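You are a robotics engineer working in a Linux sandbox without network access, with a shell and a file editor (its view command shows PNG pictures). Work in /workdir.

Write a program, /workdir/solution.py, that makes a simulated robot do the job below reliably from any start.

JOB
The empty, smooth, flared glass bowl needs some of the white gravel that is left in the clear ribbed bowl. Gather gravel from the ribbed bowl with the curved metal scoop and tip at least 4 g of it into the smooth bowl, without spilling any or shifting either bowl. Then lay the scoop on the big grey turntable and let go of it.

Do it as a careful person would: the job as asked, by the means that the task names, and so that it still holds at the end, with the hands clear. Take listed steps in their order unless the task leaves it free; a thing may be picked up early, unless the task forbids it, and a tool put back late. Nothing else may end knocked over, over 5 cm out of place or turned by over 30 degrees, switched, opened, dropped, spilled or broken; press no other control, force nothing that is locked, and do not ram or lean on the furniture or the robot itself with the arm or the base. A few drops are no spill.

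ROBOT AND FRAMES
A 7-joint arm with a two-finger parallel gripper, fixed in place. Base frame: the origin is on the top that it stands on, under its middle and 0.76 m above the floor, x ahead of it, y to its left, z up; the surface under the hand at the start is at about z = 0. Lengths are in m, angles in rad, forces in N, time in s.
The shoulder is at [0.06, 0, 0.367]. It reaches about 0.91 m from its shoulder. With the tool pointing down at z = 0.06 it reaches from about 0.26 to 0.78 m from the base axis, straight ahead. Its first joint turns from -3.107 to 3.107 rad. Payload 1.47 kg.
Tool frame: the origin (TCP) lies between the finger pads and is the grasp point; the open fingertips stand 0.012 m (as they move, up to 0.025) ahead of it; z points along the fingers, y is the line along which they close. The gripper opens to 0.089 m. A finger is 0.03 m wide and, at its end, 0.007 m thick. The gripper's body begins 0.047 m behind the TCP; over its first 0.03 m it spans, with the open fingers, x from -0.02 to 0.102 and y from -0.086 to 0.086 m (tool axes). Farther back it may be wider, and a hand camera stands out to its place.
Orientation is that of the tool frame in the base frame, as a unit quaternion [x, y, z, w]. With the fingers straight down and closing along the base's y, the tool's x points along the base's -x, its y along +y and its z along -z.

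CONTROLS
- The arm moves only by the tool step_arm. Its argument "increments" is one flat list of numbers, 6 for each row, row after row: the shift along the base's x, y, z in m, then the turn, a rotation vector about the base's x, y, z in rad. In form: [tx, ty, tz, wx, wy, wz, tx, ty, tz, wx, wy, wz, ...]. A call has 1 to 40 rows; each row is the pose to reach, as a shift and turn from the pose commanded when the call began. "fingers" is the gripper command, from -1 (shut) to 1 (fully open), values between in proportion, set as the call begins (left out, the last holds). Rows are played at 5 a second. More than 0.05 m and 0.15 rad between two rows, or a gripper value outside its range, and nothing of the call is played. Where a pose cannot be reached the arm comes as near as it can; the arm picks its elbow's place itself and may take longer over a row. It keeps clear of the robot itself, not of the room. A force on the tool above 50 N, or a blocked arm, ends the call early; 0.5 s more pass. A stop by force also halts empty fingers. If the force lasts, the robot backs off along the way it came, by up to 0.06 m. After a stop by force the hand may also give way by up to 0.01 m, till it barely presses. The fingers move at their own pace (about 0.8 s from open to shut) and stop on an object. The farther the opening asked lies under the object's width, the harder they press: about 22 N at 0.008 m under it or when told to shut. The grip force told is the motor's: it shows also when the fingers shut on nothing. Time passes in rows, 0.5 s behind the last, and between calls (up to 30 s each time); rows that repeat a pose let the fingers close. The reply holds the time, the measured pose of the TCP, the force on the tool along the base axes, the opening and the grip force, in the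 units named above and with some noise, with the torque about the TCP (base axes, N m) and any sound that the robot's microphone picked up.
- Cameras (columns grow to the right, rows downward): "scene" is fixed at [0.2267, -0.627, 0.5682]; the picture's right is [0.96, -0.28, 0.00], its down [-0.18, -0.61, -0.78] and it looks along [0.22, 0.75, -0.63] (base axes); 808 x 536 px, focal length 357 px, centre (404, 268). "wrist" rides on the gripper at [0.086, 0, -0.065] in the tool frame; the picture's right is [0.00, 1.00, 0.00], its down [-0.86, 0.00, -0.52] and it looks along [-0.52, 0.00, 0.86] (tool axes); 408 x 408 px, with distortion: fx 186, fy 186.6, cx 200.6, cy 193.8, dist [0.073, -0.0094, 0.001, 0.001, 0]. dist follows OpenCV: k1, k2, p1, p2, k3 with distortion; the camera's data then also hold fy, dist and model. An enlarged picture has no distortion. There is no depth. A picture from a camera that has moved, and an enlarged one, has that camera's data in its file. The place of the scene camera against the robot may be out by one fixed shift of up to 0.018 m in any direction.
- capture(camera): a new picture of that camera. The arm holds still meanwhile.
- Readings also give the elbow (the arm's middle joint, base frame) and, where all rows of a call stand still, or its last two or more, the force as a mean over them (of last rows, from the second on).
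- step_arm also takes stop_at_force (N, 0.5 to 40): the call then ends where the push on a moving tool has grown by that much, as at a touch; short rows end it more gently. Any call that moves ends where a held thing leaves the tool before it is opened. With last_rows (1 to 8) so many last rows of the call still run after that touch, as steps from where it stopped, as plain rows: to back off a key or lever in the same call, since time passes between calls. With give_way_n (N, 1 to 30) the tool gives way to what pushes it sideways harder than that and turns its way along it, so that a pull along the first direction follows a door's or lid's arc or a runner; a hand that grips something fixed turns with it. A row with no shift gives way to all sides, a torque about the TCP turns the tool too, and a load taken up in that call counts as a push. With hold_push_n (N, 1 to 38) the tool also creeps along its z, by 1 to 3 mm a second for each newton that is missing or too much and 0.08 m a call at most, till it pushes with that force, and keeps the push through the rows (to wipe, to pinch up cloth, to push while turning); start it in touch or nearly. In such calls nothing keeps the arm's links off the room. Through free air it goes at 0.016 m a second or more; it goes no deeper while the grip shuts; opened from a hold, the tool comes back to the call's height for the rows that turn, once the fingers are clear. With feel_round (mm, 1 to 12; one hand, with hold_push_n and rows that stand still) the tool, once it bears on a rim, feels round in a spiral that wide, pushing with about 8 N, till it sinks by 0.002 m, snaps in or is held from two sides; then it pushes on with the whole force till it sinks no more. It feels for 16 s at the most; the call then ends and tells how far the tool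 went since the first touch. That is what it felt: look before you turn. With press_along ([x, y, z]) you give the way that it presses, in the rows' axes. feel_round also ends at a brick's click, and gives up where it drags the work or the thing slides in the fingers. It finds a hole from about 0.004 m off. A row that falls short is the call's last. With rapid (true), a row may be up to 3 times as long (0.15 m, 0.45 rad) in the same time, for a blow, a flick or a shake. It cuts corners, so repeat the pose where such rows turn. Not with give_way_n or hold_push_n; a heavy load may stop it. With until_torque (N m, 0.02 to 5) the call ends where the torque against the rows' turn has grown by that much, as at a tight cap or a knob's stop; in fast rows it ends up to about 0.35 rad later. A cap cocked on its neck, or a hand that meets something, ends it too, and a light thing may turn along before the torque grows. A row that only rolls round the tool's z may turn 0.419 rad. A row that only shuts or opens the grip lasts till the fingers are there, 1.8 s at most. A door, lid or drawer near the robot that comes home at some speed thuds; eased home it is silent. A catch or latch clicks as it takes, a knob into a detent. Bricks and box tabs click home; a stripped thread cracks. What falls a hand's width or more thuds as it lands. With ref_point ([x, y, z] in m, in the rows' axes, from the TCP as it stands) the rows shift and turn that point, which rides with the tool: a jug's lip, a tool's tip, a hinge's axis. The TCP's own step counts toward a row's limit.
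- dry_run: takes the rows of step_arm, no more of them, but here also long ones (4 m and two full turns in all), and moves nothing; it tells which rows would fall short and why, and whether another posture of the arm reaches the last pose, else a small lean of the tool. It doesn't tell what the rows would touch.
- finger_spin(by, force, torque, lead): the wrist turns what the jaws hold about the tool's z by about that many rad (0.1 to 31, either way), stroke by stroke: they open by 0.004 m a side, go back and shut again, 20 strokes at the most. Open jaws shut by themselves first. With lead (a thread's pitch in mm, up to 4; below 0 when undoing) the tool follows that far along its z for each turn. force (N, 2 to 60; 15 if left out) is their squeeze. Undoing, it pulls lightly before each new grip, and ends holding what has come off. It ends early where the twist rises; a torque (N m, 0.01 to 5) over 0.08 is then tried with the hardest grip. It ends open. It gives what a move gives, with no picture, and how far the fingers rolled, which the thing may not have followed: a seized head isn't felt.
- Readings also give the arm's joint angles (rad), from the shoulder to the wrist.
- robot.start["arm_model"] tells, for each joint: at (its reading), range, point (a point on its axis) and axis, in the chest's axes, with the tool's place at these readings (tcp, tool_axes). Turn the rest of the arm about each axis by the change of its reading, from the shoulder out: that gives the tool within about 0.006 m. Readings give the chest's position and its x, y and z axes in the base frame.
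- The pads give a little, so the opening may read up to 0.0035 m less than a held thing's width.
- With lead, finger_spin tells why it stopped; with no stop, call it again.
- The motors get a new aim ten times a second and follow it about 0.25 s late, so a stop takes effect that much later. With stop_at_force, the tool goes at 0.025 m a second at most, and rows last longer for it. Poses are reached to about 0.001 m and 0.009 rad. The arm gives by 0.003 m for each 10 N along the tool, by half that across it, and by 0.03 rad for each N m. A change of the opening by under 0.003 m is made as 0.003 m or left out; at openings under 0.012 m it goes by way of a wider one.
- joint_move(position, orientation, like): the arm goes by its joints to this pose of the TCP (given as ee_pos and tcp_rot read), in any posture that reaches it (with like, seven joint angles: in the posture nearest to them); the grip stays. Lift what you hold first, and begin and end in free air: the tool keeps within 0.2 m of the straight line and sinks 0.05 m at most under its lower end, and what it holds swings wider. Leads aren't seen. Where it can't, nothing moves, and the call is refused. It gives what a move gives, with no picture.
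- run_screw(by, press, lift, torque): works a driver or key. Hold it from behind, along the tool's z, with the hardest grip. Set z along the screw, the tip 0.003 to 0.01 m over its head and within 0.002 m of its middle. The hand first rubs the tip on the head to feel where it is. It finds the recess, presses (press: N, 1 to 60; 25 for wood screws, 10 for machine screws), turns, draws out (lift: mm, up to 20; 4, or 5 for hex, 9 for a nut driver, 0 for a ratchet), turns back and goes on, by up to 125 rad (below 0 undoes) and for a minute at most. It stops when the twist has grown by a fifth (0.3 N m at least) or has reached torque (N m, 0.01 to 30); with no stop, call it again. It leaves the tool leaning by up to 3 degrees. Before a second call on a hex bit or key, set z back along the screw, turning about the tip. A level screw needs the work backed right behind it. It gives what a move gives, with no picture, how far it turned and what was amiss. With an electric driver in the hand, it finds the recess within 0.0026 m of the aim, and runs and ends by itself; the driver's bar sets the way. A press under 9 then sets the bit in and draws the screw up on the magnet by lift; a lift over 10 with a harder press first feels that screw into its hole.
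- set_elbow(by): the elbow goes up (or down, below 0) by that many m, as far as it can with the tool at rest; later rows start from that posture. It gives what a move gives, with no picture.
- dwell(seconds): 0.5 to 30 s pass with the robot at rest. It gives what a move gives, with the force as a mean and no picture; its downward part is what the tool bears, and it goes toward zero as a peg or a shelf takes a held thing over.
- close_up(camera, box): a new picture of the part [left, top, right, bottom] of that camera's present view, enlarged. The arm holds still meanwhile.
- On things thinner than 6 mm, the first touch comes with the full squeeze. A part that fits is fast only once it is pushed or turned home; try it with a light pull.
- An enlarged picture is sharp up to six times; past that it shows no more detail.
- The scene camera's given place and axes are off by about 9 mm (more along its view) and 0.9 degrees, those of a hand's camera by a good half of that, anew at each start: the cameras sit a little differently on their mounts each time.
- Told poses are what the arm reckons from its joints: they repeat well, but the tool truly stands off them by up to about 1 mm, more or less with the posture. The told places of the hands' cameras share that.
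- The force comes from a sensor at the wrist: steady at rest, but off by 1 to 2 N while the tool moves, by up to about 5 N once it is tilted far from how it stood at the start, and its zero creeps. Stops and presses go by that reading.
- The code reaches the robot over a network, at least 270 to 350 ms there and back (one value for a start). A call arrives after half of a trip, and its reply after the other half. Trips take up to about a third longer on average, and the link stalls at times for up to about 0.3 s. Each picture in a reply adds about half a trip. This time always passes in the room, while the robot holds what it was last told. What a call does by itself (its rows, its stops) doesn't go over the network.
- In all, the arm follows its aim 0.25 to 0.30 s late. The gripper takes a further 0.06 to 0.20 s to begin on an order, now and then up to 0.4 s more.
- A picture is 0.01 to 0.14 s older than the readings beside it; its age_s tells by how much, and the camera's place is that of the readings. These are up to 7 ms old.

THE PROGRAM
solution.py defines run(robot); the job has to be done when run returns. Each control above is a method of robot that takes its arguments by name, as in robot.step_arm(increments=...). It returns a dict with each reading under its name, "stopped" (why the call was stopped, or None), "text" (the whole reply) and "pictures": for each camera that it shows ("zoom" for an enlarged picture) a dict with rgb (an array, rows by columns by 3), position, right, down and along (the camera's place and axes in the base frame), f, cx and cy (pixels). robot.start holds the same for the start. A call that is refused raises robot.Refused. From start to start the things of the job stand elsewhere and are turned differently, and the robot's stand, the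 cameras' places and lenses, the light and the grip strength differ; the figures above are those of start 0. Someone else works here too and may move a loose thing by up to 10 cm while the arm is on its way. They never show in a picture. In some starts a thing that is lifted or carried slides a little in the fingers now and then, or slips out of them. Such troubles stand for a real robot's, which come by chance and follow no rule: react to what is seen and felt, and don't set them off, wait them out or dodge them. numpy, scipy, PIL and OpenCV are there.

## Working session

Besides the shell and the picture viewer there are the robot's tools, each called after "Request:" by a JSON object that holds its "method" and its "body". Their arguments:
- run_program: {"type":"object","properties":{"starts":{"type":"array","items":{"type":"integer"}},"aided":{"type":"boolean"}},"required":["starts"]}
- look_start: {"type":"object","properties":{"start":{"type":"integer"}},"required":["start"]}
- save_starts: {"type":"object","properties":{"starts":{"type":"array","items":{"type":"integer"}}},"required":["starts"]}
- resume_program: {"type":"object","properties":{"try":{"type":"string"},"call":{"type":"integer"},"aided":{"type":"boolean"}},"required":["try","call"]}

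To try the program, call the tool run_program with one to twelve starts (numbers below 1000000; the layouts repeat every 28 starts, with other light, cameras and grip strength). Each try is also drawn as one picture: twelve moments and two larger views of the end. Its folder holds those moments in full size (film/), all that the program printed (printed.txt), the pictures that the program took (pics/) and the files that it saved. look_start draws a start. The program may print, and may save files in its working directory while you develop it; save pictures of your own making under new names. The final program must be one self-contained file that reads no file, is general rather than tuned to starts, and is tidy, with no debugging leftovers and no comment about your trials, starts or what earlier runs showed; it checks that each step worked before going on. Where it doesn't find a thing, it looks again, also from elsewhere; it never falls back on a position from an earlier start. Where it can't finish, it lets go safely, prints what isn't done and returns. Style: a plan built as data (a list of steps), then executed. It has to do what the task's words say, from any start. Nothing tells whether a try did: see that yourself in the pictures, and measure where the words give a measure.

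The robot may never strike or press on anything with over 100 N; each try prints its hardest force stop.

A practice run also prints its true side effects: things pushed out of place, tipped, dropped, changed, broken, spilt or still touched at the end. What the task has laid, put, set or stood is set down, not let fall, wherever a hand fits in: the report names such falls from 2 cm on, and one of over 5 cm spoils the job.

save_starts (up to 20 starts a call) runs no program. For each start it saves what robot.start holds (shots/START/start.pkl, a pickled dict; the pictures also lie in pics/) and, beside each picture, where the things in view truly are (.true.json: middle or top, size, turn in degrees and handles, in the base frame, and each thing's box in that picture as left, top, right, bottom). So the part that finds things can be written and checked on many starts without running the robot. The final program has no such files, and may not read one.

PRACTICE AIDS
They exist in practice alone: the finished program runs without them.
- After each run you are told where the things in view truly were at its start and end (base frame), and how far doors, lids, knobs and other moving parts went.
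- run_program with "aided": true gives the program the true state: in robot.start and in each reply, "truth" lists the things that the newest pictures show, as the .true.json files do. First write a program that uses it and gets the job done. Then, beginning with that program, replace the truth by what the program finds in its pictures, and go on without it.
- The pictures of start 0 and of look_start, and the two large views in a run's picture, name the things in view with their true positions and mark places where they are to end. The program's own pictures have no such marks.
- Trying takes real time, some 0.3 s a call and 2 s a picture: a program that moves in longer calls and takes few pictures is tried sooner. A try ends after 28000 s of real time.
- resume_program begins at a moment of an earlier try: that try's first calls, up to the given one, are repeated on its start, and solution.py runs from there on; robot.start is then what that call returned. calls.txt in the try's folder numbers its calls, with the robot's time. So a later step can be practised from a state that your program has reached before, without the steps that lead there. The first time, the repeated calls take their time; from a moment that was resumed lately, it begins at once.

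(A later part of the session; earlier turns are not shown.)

Request:
{"method": "run_program", "body": {"starts": [56,57,70,72,49,52], "aided": true}}

```text
start 56: the program ran to its end; ended at 94 s after 45 calls; force stops 0; side effects: none; picture: runs/037_start56/film.png
truly, at the start (base frame, m): metal scoop middle [0.796, -0.006, 0.021], turned -162.0 degrees; ribbed bowl middle [0.325, 0.26, 0.044], turned 5.0 degrees; flared bowl middle [0.597, 0.283, 0.047], turned 32.0 degrees; turntable top [0.842, 0.278, 0.027], turned 0.0 degrees
truly, at the end (base frame, m): metal scoop middle [0.84, 0.281, 0.047], turned -151.0 degrees; ribbed bowl middle [0.325, 0.26, 0.044], turned 6.0 degrees; flared bowl middle [0.597, 0.283, 0.047], turned 32.0 degrees; turntable top [0.842, 0.278, 0.027], turned 0.0 degrees; turntable plate middle [0.842, 0.278, 0.022], turned to 0.3 degrees (shut 0.0, open 360.0); loaded glue stick middle [0.716, 0.532, 0.092], slid to 0.03 (shut 0.0, open 0.1); glue gun middle [0.697, 0.513, 0.031], turned 45.0 degrees; glue gun trigger middle [0.699, 0.515, 0.038], turned to -0.0 degrees (shut 0.0, open 18.0); round wooden plaque middle [1.05, 0.2, 0.006], turned 20.0 degrees; wire stand middle [0.679, 0.494, 0.015], turned to -0.0 degrees (shut 0.0, open 60.0); outlet switch middle [1.11, 0.322, 0.039], turned to 14.0 degrees (shut -14.0, open 14.0); sheet of paper middle [0.64, 0.489, 0.003], its own corners [[0.518, 0.452, 0.016], [0.622, 0.361, 0.001], [0.765, 0.523, 0.001], [0.662, 0.613, 0.018]], 100% lying open; glue gun plug middle [1.11, 0.4, 0.041], turned 0.0 degrees
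truly, parts that move: turntable plate turns from 0 (shut) to 360 (open) degrees: 0 at the start, -0.2 to 0.3 on the way, 0.3 at the end; wire stand turns from 0 (shut) to 60 (open) degrees: -0 at the start, -0 to -0 on the way, -0 at the end; gold can trigger turns from 0 (shut) to 17 (open) degrees: -0 at the start, -0 to -0 on the way, -0 at the end; loaded glue stick slides from 0 (shut) to 100 (open) mm: 30 at the start, 30 to 30 on the way, 30 at the end; outlet switch turns from -14 (shut) to 14 (open) degrees: 14 at the start, 14 to 14 on the way, 14 at the end; glue gun trigger turns from 0 (shut) to 18 (open) degrees: -0 at the start, -0 to -0 on the way, -0 at the end
Done: about 20 g of gravel show in the smooth bowl, and the scoop lies on the turntable.

start 57: the program ran to its end; ended at 132 s after 63 calls; force stops 0; side effects: none; picture: runs/037_start57/film.png
truly, at the start (base frame, m): metal scoop middle [0.492, -0.02, 0.021], turned 8.0 degrees; ribbed bowl middle [0.083, 0.37, 0.044], turned 101.0 degrees; flared bowl middle [0.399, 0.251, 0.047], turned -65.0 degrees; turntable top [0.742, 0.278, 0.027], turned 0.0 degrees
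truly, at the end (base frame, m): metal scoop middle [0.74, 0.284, 0.047], turned -120.0 degrees; ribbed bowl middle [0.083, 0.37, 0.044], turned 101.0 degrees; flared bowl middle [0.399, 0.251, 0.047], turned -65.0 degrees; turntable top [0.742, 0.278, 0.027], turned 0.0 degrees; turntable plate middle [0.742, 0.278, 0.022], turned to 0.2 degrees (shut 0.0, open 360.0); loaded glue stick middle [0.616, 0.532, 0.092], slid to 0.03 (shut 0.0, open 0.1); round wooden plaque middle [0.95, 0.2, 0.006], turned 20.0 degrees; glue gun middle [0.597, 0.513, 0.031], turned 45.0 degrees; outlet switch middle [1.01, 0.322, 0.039], turned to 14.0 degrees (shut -14.0, open 14.0); glue gun trigger middle [0.599, 0.515, 0.038], turned to -0.0 degrees (shut 0.0, open 18.0); wire stand middle [0.579, 0.494, 0.015], turned to -0.0 degrees (shut 0.0, open 60.0); glue gun plug middle [1.01, 0.4, 0.041], turned 0.0 degrees; sheet of paper middle [0.54, 0.489, 0.003], its own corners [[0.418, 0.452, 0.016], [0.522, 0.361, 0.001], [0.665, 0.523, 0.001], [0.562, 0.613, 0.018]], 100% lying open
truly, parts that move: gold can trigger turns from 0 (shut) to 17 (open) degrees: -0 at the start, -0 to -0 on the way, -0 at the end; loaded glue stick slides from 0 (shut) to 100 (open) mm: 30 at the start, 30 to 30 on the way, 30 at the end; wire stand turns from 0 (shut) to 60 (open) degrees: -0 at the start, -0 to -0 on the way, -0 at the end; turntable plate turns from 0 (shut) to 360 (open) degrees: 0 at the start, 0 to 0.4 on the way, 0.2 at the end; outlet switch turns from -14 (shut) to 14 (open) degrees: 14 at the start, 14 to 14 on the way, 14 at the end; glue gun trigger turns from 0 (shut) to 18 (open) degrees: -0 at the start, -0 to -0 on the way, -0 at the end
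Could not take the scoop: the scoop has left the fingers.
Done: about 21 g of gravel show in the smooth bowl, and the scoop lies on the turntable.

start 70: the program ran to its end; ended at 268 s after 133 calls; force stops 0; side effects: none; picture: runs/037_start70/film.png
truly, at the start (base frame, m): metal scoop middle [0.621, 0.001, 0.021], turned 5.0 degrees; ribbed bowl middle [0.197, 0.343, 0.044], turned 95.0 degrees; flared bowl middle [0.468, 0.362, 0.047], turned -128.0 degrees; turntable top [0.842, 0.278, 0.027], turned 0.0 degrees; sheet of paper middle [0.64, 0.489, 0.003], its own corners [[0.518, 0.452, 0.016], [0.622, 0.361, 0.001], [0.765, 0.523, 0.001], [0.662, 0.613, 0.018]], 100% lying open; wire stand middle [0.679, 0.494, 0.015], turned to -0.0 degrees (shut 0.0, open 60.0); turntable plate middle [0.842, 0.278, 0.022], turned to 0.0 degrees (shut 0.0, open 360.0); loaded glue stick middle [0.716, 0.532, 0.092], slid to 0.03 (shut 0.0, open 0.1); glue gun middle [0.697, 0.513, 0.031], turned 45.0 degrees; glue gun trigger middle [0.699, 0.515, 0.038], turned to -0.0 degrees (shut 0.0, open 18.0)
truly, at the end (base frame, m): metal scoop middle [0.837, 0.272, 0.048], turned -179.0 degrees; ribbed bowl middle [0.197, 0.343, 0.044], turned 95.0 degrees; flared bowl middle [0.468, 0.362, 0.047], turned -128.0 degrees; turntable top [0.842, 0.278, 0.027], turned 1.0 degrees; turntable plate middle [0.842, 0.278, 0.022], turned to 0.9 degrees (shut 0.0, open 360.0); loaded glue stick middle [0.716, 0.532, 0.092], slid to 0.03 (shut 0.0, open 0.1); glue gun middle [0.697, 0.513, 0.031], turned 45.0 degrees; glue gun trigger middle [0.699, 0.515, 0.038], turned to -0.0 degrees (shut 0.0, open 18.0); wire stand middle [0.679, 0.494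, 0.015], turned to -0.0 degrees (shut 0.0, open 60.0); sheet of paper middle [0.64, 0.489, 0.003], its own corners [[0.518, 0.452, 0.016], [0.622, 0.361, 0.001], [0.765, 0.523, 0.001], [0.662, 0.613, 0.018]], 100% lying open; round wooden plaque middle [1.05, 0.2, 0.006], turned 20.0 degrees; outlet switch middle [1.11, 0.322, 0.039], turned to 14.0 degrees (shut -14.0, open 14.0); glue gun cord middle [0.927, 0.553, 0.011]; glue gun plug middle [1.11, 0.4, 0.041], turned 0.0 degrees
truly, parts that move: wire stand turns from 0 (shut) to 60 (open) degrees: -0 at the start, -0 to -0 on the way, -0 at the end; turntable plate turns from 0 (shut) to 360 (open) degrees: 0 at the start, 0 to 0.9 on the way, 0.9 at the end; loaded glue stick slides from 0 (shut) to 100 (open) mm: 30 at the start, 30 to 30 on the way, 30 at the end; glue gun trigger turns from 0 (shut) to 18 (open) degrees: -0 at the start, -0 to -0 on the way, -0 at the end; black can trigger turns from 0 (shut) to 17 (open) degrees: -0 at the start, -0 to -0 on the way, -0 at the end; gold can trigger turns from 0 (shut) to 17 (open) degrees: -0 at the start, -0 to -0 on the way, -0 at the end; outlet switch turns from -14 (shut) to 14 (open) degrees: 14 at the start, 14 to 14 on the way, 14 at the end
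Could not turn the scoop to the hand: the scoop has moved.
Could not take the scoop: the scoop has left the fingers.
Could not take the scoop: the scoop has left the fingers.
Could not take the scoop: the scoop has left the fingers.
Could not take the scoop: the scoop has left the fingers.
Done: about 17 g of gravel show in the smooth bowl, and the scoop lies on the turntable.

start 72: the program ran to its end; ended at 153 s after 73 calls; force stops 0; side effects: none; picture: runs/037_start72/film.png
truly, at the start (base frame, m): metal scoop middle [0.453, -0.007, 0.021], turned 6.0 degrees; ribbed bowl middle [0.09, 0.334, 0.044], turned 144.0 degrees; flared bowl middle [0.404, 0.247, 0.047], turned 11.0 degrees; turntable top [0.742, 0.278, 0.027], turned 0.0 degrees; turntable plate middle [0.742, 0.278, 0.022], turned to 0.0 degrees (shut 0.0, open 360.0); sheet of paper middle [0.54, 0.489, 0.003], its own corners [[0.418, 0.452, 0.016], [0.522, 0.361, 0.001], [0.665, 0.523, 0.001], [0.562, 0.613, 0.018]], 100% lying open; wire stand middle [0.579, 0.494, 0.015], turned to -0.0 degrees (shut 0.0, open 60.0); loaded glue stick middle [0.616, 0.532, 0.092], slid to 0.03 (shut 0.0, open 0.1); glue gun middle [0.597, 0.513, 0.031], turned 45.0 degrees; glue gun trigger middle [0.599, 0.515, 0.038], turned to -0.0 degrees (shut 0.0, open 18.0)
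truly, at the end (base frame, m): metal scoop middle [0.736, 0.281, 0.047], turned -107.0 degrees; ribbed bowl middle [0.09, 0.334, 0.044], turned 144.0 degrees; flared bowl middle [0.404, 0.247, 0.047], turned 11.0 degrees; turntable top [0.742, 0.278, 0.027], turned -1.0 degrees; turntable plate middle [0.742, 0.278, 0.022], turned to -0.7 degrees (shut 0.0, open 360.0); loaded glue stick middle [0.616, 0.532, 0.092], slid to 0.03 (shut 0.0, open 0.1); round wooden plaque middle [0.95, 0.2, 0.006], turned 20.0 degrees; glue gun middle [0.597, 0.513, 0.031], turned 45.0 degrees; glue gun trigger middle [0.599, 0.515, 0.038], turned to -0.0 degrees (shut 0.0, open 18.0); outlet switch middle [1.01, 0.322, 0.039], turned to 14.0 degrees (shut -14.0, open 14.0); wire stand middle [0.579, 0.494, 0.015], turned to -0.0 degrees (shut 0.0, open 60.0); glue gun plug middle [1.01, 0.4, 0.041], turned 0.0 degrees; sheet of paper middle [0.54, 0.489, 0.003], its own corners [[0.418, 0.452, 0.016], [0.522, 0.361, 0.001], [0.665, 0.523, 0.001], [0.562, 0.613, 0.018]], 100% lying open
truly, parts that move: turntable plate turns from 0 (shut) to 360 (open) degrees: 0 at the start, -0.8 to 0 on the way, -0.7 at the end; wire stand turns from 0 (shut) to 60 (open) degrees: -0 at the start, -0 to -0 on the way, -0 at the end; loaded glue stick slides from 0 (shut) to 100 (open) mm: 30 at the start, 30 to 30 on the way, 30 at the end; glue gun trigger turns from 0 (shut) to 18 (open) degrees: -0 at the start, -0 to -0 on the way, -0 at the end; gold can trigger turns from 0 (shut) to 17 (open) degrees: -0 at the start, -0 to -0 on the way, -0 at the end; outlet switch turns from -14 (shut) to 14 (open) degrees: 14 at the start, 14 to 14 on the way, 14 at the end
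Could not take the scoop: the scoop has left the fingers.
Done: about 18 g of gravel show in the smooth bowl, and the scoop lies on the turntable.

start 49: the program ran to its end; ended at 114 s after 53 calls; force stops 0; side effects: none; picture: runs/037_start49/film.png
truly, at the start (base frame, m): metal scoop middle [0.293, 0.248, 0.021], turned -173.0 degrees; ribbed bowl middle [0.781, 0.422, 0.044], turned -136.0 degrees; flared bowl middle [0.579, 0.229, 0.047], turned -126.0 degrees; turntable top [0.414, 0.021, 0.027], turned -135.0 degrees; turntable plate middle [0.414, 0.021, 0.022], turned to 0.0 degrees (shut 0.0, open 360.0); glue gun middle [0.683, -0.042, 0.031], turned -90.0 degrees; glue gun trigger middle [0.683, -0.045, 0.038], turned to -0.0 degrees (shut 0.0, open 18.0); wire stand middle [0.683, -0.016, 0.015], turned to -0.0 degrees (shut 0.0, open 60.0); sheet of paper middle [0.706, 0.015, 0.003], its own corners [[0.766, 0.127, 0.016], [0.629, 0.118, 0.001], [0.642, -0.097, 0.001], [0.779, -0.089, 0.018]], 100% lying open; round wooden plaque middle [0.212, -0.071, 0.006], turned -115.0 degrees; outlet switch middle [0.256, -0.2, 0.039], turned to 14.0 degrees (shut -14.0, open 14.0)
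truly, at the end (base frame, m): metal scoop middle [0.42, 0.02, 0.047], turned 122.0 degrees; ribbed bowl middle [0.781, 0.422, 0.044], turned -136.0 degrees; flared bowl middle [0.579, 0.229, 0.047], turned -126.0 degrees; turntable top [0.414, 0.021, 0.027], turned -136.0 degrees; turntable plate middle [0.414, 0.021, 0.022], turned to -0.6 degrees (shut 0.0, open 360.0); loaded glue stick middle [0.683, -0.069, 0.092], slid to 0.03 (shut 0.0, open 0.1); glue gun middle [0.683, -0.042, 0.031], turned -90.0 degrees; round wooden plaque middle [0.212, -0.071, 0.006], turned -115.0 degrees; glue gun trigger middle [0.683, -0.045, 0.038], turned to -0.0 degrees (shut 0.0, open 18.0); wire stand middle [0.683, -0.016, 0.015], turned to -0.0 degrees (shut 0.0, open 60.0); outlet switch middle [0.256, -0.2, 0.039], turned to 14.0 degrees (shut -14.0, open 14.0); sheet of paper middle [0.706, 0.015, 0.003], its own corners [[0.766, 0.127, 0.016], [0.629, 0.118, 0.001], [0.642, -0.097, 0.001], [0.779, -0.089, 0.018]], 100% lying open; glue gun plug middle [0.311, -0.254, 0.041], turned -135.0 degrees
truly, parts that move: turntable plate turns from 0 (shut) to 360 (open) degrees: 0 at the start, -0.6 to 0 on the way, -0.6 at the end; glue gun trigger turns from 0 (shut) to 18 (open) degrees: -0 at the start, -0 to -0 on the way, -0 at the end; wire stand turns from 0 (shut) to 60 (open) degrees: -0 at the start, -0 to -0 on the way, -0 at the end; outlet switch turns from -14 (shut) to 14 (open) degrees: 14 at the start, 14 to 14 on the way, 14 at the end; gold can trigger turns from 0 (shut) to 17 (open) degrees: -0 at the start, -0 to -0 on the way, -0 at the end; loaded glue stick slides from 0 (shut) to 100 (open) mm: 30 at the start, 30 to 30 on the way, 30 at the end
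Could not turn the scoop to the hand: the scoop has moved.
Done: about 22 g of gravel show in the smooth bowl, and the scoop lies on the turntable.

start 52: the program ran to its end; ended at 91 s after 41 calls; force stops 0; side effects: none; picture: runs/037_start52/film.png
truly, at the start (base frame, m): metal scoop middle [0.265, 0.281, 0.021], turned 21.0 degrees; ribbed bowl middle [0.806, 0.399, 0.044], turned -135.0 degrees; flared bowl middle [0.631, 0.235, 0.047], turned -62.0 degrees; turntable top [0.414, 0.021, 0.027], turned -135.0 degrees; turntable plate middle [0.414, 0.021, 0.022], turned to 0.0 degrees (shut 0.0, open 360.0); round wooden plaque middle [0.212, -0.071, 0.006], turned -115.0 degrees; outlet switch middle [0.256, -0.2, 0.039], turned to 14.0 degrees (shut -14.0, open 14.0); loaded glue stick middle [0.683, -0.069, 0.092], slid to 0.03 (shut 0.0, open 0.1); sanding block middle [0.113, -0.163, 0.015], turned -60.0 degrees; glue gun plug middle [0.311, -0.254, 0.041], turned -135.0 degrees; glue gun middle [0.683, -0.042, 0.031], turned -90.0 degrees; glue gun trigger middle [0.683, -0.045, 0.038], turned to -0.0 degrees (shut 0.0, open 18.0); wire stand middle [0.683, -0.016, 0.015], turned to -0.0 degrees (shut 0.0, open 60.0)
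truly, at the end (base frame, m): metal scoop middle [0.424, 0.022, 0.047], turned 90.0 degrees; ribbed bowl middle [0.806, 0.399, 0.044], turned -135.0 degrees; flared bowl middle [0.631, 0.235, 0.047], turned -62.0 degrees; turntable top [0.414, 0.021, 0.027], turned -134.0 degrees; turntable plate middle [0.414, 0.021, 0.022], turned to 1.1 degrees (shut 0.0, open 360.0); loaded glue stick middle [0.683, -0.069, 0.092], slid to 0.03 (shut 0.0, open 0.1); glue gun middle [0.683, -0.042, 0.031], turned -90.0 degrees; glue gun trigger middle [0.683, -0.045, 0.038], turned to -0.0 degrees (shut 0.0, open 18.0); wire stand middle [0.683, -0.016, 0.015], turned to -0.0 degrees (shut 0.0, open 60.0); round wooden plaque middle [0.212, -0.071, 0.006], turned -115.0 degrees; sheet of paper middle [0.706, 0.015, 0.003], its own corners [[0.766, 0.127, 0.016], [0.629, 0.118, 0.001], [0.642, -0.097, 0.001], [0.779, -0.089, 0.018]], 100% lying open; outlet switch middle [0.256, -0.2, 0.039], turned to 14.0 degrees (shut -14.0, open 14.0); glue gun plug middle [0.311, -0.254, 0.041], turned -135.0 degrees; glue gun cord middle [0.549, -0.233, 0.011]
truly, parts that move: turntable plate turns from 0 (shut) to 360 (open) degrees: 0 at the start, 0 to 1.2 on the way, 1.1 at the end; outlet switch turns from -14 (shut) to 14 (open) degrees: 14 at the start, 14 to 14 on the way, 14 at the end; loaded glue stick slides from 0 (shut) to 100 (open) mm: 30 at the start, 30 to 30 on the way, 30 at the end; glue gun trigger turns from 0 (shut) to 18 (open) degrees: -0 at the start, -0 to -0 on the way, -0 at the end; wire stand turns from 0 (shut) to 60 (open) degrees: -0 at the start, -0 to -0 on the way, -0 at the end
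Done: about 20 g of gravel show in the smooth bowl, and the scoop lies on the turntable.
```

```bash
cd /workdir; for r in 037_start56 037_start57 037_start70 037_start72 037_start49 037_start52; do echo == $r; grep "slide\|close\|stop:\|count\|^[a-zA-Z]" runs/$r/log.txt | sed -E 's/^ +//; s/ +/ /g; s/stop: row ([0-9]+): the (held|force)[^[]*\[[^]]*\]/STOP \1 \2/' | tr '\n' '|' | sed 's/|\(takescoop\)/\n\1/g'; echo; done
```

```text
== 037_start56
findthings t=0.0|presentscoop t=9.2
takescoop t=9.2|close [] 0.0741|#9 slide [-0.8 -0.1 -2.9 0.3 -2.2] a0.88 gap 0.0741|bringscoop t=37.9|#10 slide [-0.3 -0.2 -2.6 0.1 -2.1] a0.88 gap 0.0741|gather t=42.5|#11 slide [-1.2 -0.9 0.4 0.8 -0.8] a0.73 gap 0.0741|count_load -> 9|tip t=56.6|#12 slide [-1.2 -0.7 0.6 0.7 -2.2] a0.78 gap 0.0741|#13 slide [1.6 0.7 3.4 0.7 3. ] a0.75 gap 0.0741|count_load -> 0|layscoop t=70.6|#14 slide [ 0.9 0.6 -0.1 -0.7 -2.5] a0.82 gap 0.0741|STOP 6 force z 0.0555 scoopz 0.048 t 82.2|measure t=86.2|count_pebbles -> 24|checkscoop t=88.2|Done: about 20 g of gravel show in the smooth bowl, and the scoop lies on the turntable.|end t= 93.4|
== 037_start57
findthings t=0.0|presentscoop t=24.4
takescoop t=24.4|close [] 0.074|#11 slide [-1.7 -0. -1.8 -0.8 -1.4] a0.92 gap 0.074|STOP 8 held z 0.1405 scoopz 0.021 t 48.7|Could not take the scoop: the scoop has left the fingers.|findthings t=53.8|presentscoop t=56.1
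takescoop t=56.1|close [] 0.074|#16 slide [-0.4 0.5 -2.2 -0.2 1.5] a0.92 gap 0.074|bringscoop t=77.2|#17 slide [-0.6 0.3 -2.4 -0.3 2.2] a0.83 gap 0.074|gather t=81.2|#18 slide [ 3.4 -0.3 1.5 0.1 0.3] a0.75 gap 0.074|count_load -> 9|tip t=94.2|#19 slide [ 7.1 0.3 2.9 -0.4 0.9] a0.77 gap 0.0736|#20 slide [ 8.5 -0.2 2.7 -0.2 -1.1] a0.74 gap 0.0736|count_load -> 0|layscoop t=108.5|#21 slide [13.8 0.3 3. -0.3 0.4] a0.87 gap 0.0732|STOP 6 force z 0.0557 scoopz 0.048 t 117.5|measure t=121.3|count_pebbles -> 25|checkscoop t=125.4|Done: about 21 g of gravel show in the smooth bowl, and the scoop lies on the turntable.|end t= 130.8|
== 037_start70
findthings t=0.0|presentscoop t=23.1|Could not turn the scoop to the hand: the scoop has moved.|findthings t=43.7|presentscoop t=46.6
takescoop t=46.6|close [] 0.074|#15 slide [-0.8 0.2 -1. 0.1 0.6] a0.95 gap 0.074|STOP 8 held z 0.1376 scoopz 0.021 t 73.6|Could not take the scoop: the scoop has left the fingers.|findthings t=79.0|presentscoop t=80.7
takescoop t=80.7|close [] 0.074|#20 slide [-0.3 0.1 -1.3 0.1 1.5] a0.95 gap 0.074|STOP 5 held z 0.0936 scoopz 0.021 t 100.7|Could not take the scoop: the scoop has left the fingers.|findthings t=106.0|presentscoop t=107.7
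takescoop t=107.7|close [] 0.0744|#25 slide [-0.2 0.3 -0.6 -0.4 0.7] a0.94 gap 0.0744|STOP 5 held z 0.0903 scoopz 0.021 t 128.1|Could not take the scoop: the scoop has left the fingers.|findthings t=133.3|presentscoop t=136.1
takescoop t=136.1|close [] 0.0744|#30 slide [-0.4 0.3 -0.7 0.1 1.2] a0.95 gap 0.0744|STOP 9 held z 0.1483 scoopz 0.021 t 156.8|Could not take the scoop: the scoop has left the fingers.|findthings t=161.7|presentscoop t=164.4|close [0] 0.0732
takescoop t=194.2|close [] 0.074|#37 slide [-0.5 0. -1.1 0.4 0.4] a0.95 gap 0.074|bringscoop t=211.2|#38 slide [ 7.7 0. -2.8 0.1 -0.3] a0.83 gap 0.0736|gather t=215.8|#39 slide [ 7.1 0.4 3.7 -1. -0.5] a0.76 gap 0.0736|count_load -> 8|tip t=229.5|#40 slide [ 7.6 -0.1 4.3 -0.5 0.1] a0.72 gap 0.0736|#41 slide [ 6.6 0.3 4.5 -0.9 2.3] a0.80 gap 0.0736|count_load -> 0|layscoop t=242.7|#42 slide [11. -0.2 4.5 -0.1 1.3] a0.85 gap 0.0736|STOP 6 force z 0.0554 scoopz 0.048 t 255.7|measure t=260.1|count_pebbles -> 20|checkscoop t=262.2|Done: about 17 g of gravel show in the smooth bowl, and the scoop lies on the turntable.|end t= 267.3|
== 037_start72
findthings t=0.0|presentscoop t=24.6
takescoop t=24.6|close [] 0.0742|#11 slide [-0.2 -0.3 -0.9 0. -1.2] a0.94 gap 0.0742|STOP 9 held z 0.1581 scoopz 0.021 t 49.1|Could not take the scoop: the scoop has left the fingers.|findthings t=55.8|presentscoop t=57.9
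takescoop t=57.9|close [] 0.0745|#16 slide [-1. -0.1 -0.6 -0.5 -0.4] a0.92 gap 0.0745|bringscoop t=88.6|#17 slide [11.7 -0. -5.8 -0.4 -5.5] a0.75 gap 0.0734|gather t=102.6|#18 slide [ 9.3 -1.8 3.8 -0.5 5.8] a0.66 gap 0.0734|count_load -> 9|tip t=116.6|#19 slide [ 9.9 -2.1 2.3 -1. -11.5] a0.74 gap 0.0713|#20 slide [ 10.3 -4.4 2.6 -0.2 -10.8] a0.77 gap 0.0713|count_load -> 0|layscoop t=130.9|#21 slide [ 10.5 -4.9 1.5 -0.7 -14.9] a0.79 gap 0.0698|STOP 6 force z 0.0491 scoopz 0.049 t 140.9|measure t=144.7|count_pebbles -> 21|checkscoop t=146.6|Done: about 18 g of gravel show in the smooth bowl, and the scoop lies on the turntable.|end t= 152.1|
== 037_start49
findthings t=0.0|presentscoop t=9.2|Could not turn the scoop to the hand: the scoop has moved.|findthings t=31.4|presentscoop t=32.9
takescoop t=32.9|close [] 0.0745|#13 slide [-1.3 0.4 -1.3 -1.8 -2.2] a0.82 gap 0.0745|bringscoop t=57.6|#14 slide [ 3.1 -0.1 -2.1 -1.6 -0.8] a0.85 gap 0.074|gather t=61.6|#15 slide [ 2.3 0. 2.7 -0.7 -2.9] a0.75 gap 0.074|count_load -> 8|tip t=76.2|#16 slide [ 2.1 -0.3 2.5 -1.3 -1.3] a0.76 gap 0.0736|#17 slide [ 7.4 0.9 0.7 -2. -0.7] a0.84 gap 0.0736|count_load -> 0|layscoop t=90.3|#18 slide [12.5 0.1 2.2 -0.1 0.6] a0.85 gap 0.0733|STOP 6 force z 0.0567 scoopz 0.048 t 100.4|measure t=104.3|count_pebbles -> 26|checkscoop t=108.1|Done: about 22 g of gravel show in the smooth bowl, and the scoop lies on the turntable.|end t= 112.9|
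== 037_start52
findthings t=0.0|presentscoop t=7.6
takescoop t=7.6|close [] 0.0744|#9 slide [-2.1 -0.1 -2. -0. -1.7] a0.92 gap 0.0744|bringscoop t=34.8|#10 slide [-0.6 -0.2 -3.3 0.3 -2.1] a0.91 gap 0.0739|gather t=39.7|#11 slide [ 1.4 -0.4 1.2 0.3 -1.5] a0.78 gap 0.0739|count_load -> 10|tip t=53.6|#12 slide [ 9.7 -0.2 1.8 0.3 1.2] a0.83 gap 0.0736|#13 slide [13.8 -0.1 0.5 0.8 0.1] a0.93 gap 0.0733|count_load -> 0|layscoop t=68.3|#14 slide [19. -0.2 -1.4 1.3 -0.6] a0.83 gap 0.0723|STOP 6 force z 0.0551 scoopz 0.049 t 78.7|measure t=82.4|count_pebbles -> 23|checkscoop t=86.3|Done: about 20 g of gravel show in the smooth bowl, and the scoop lies on the turntable.|end t= 90.3|
```

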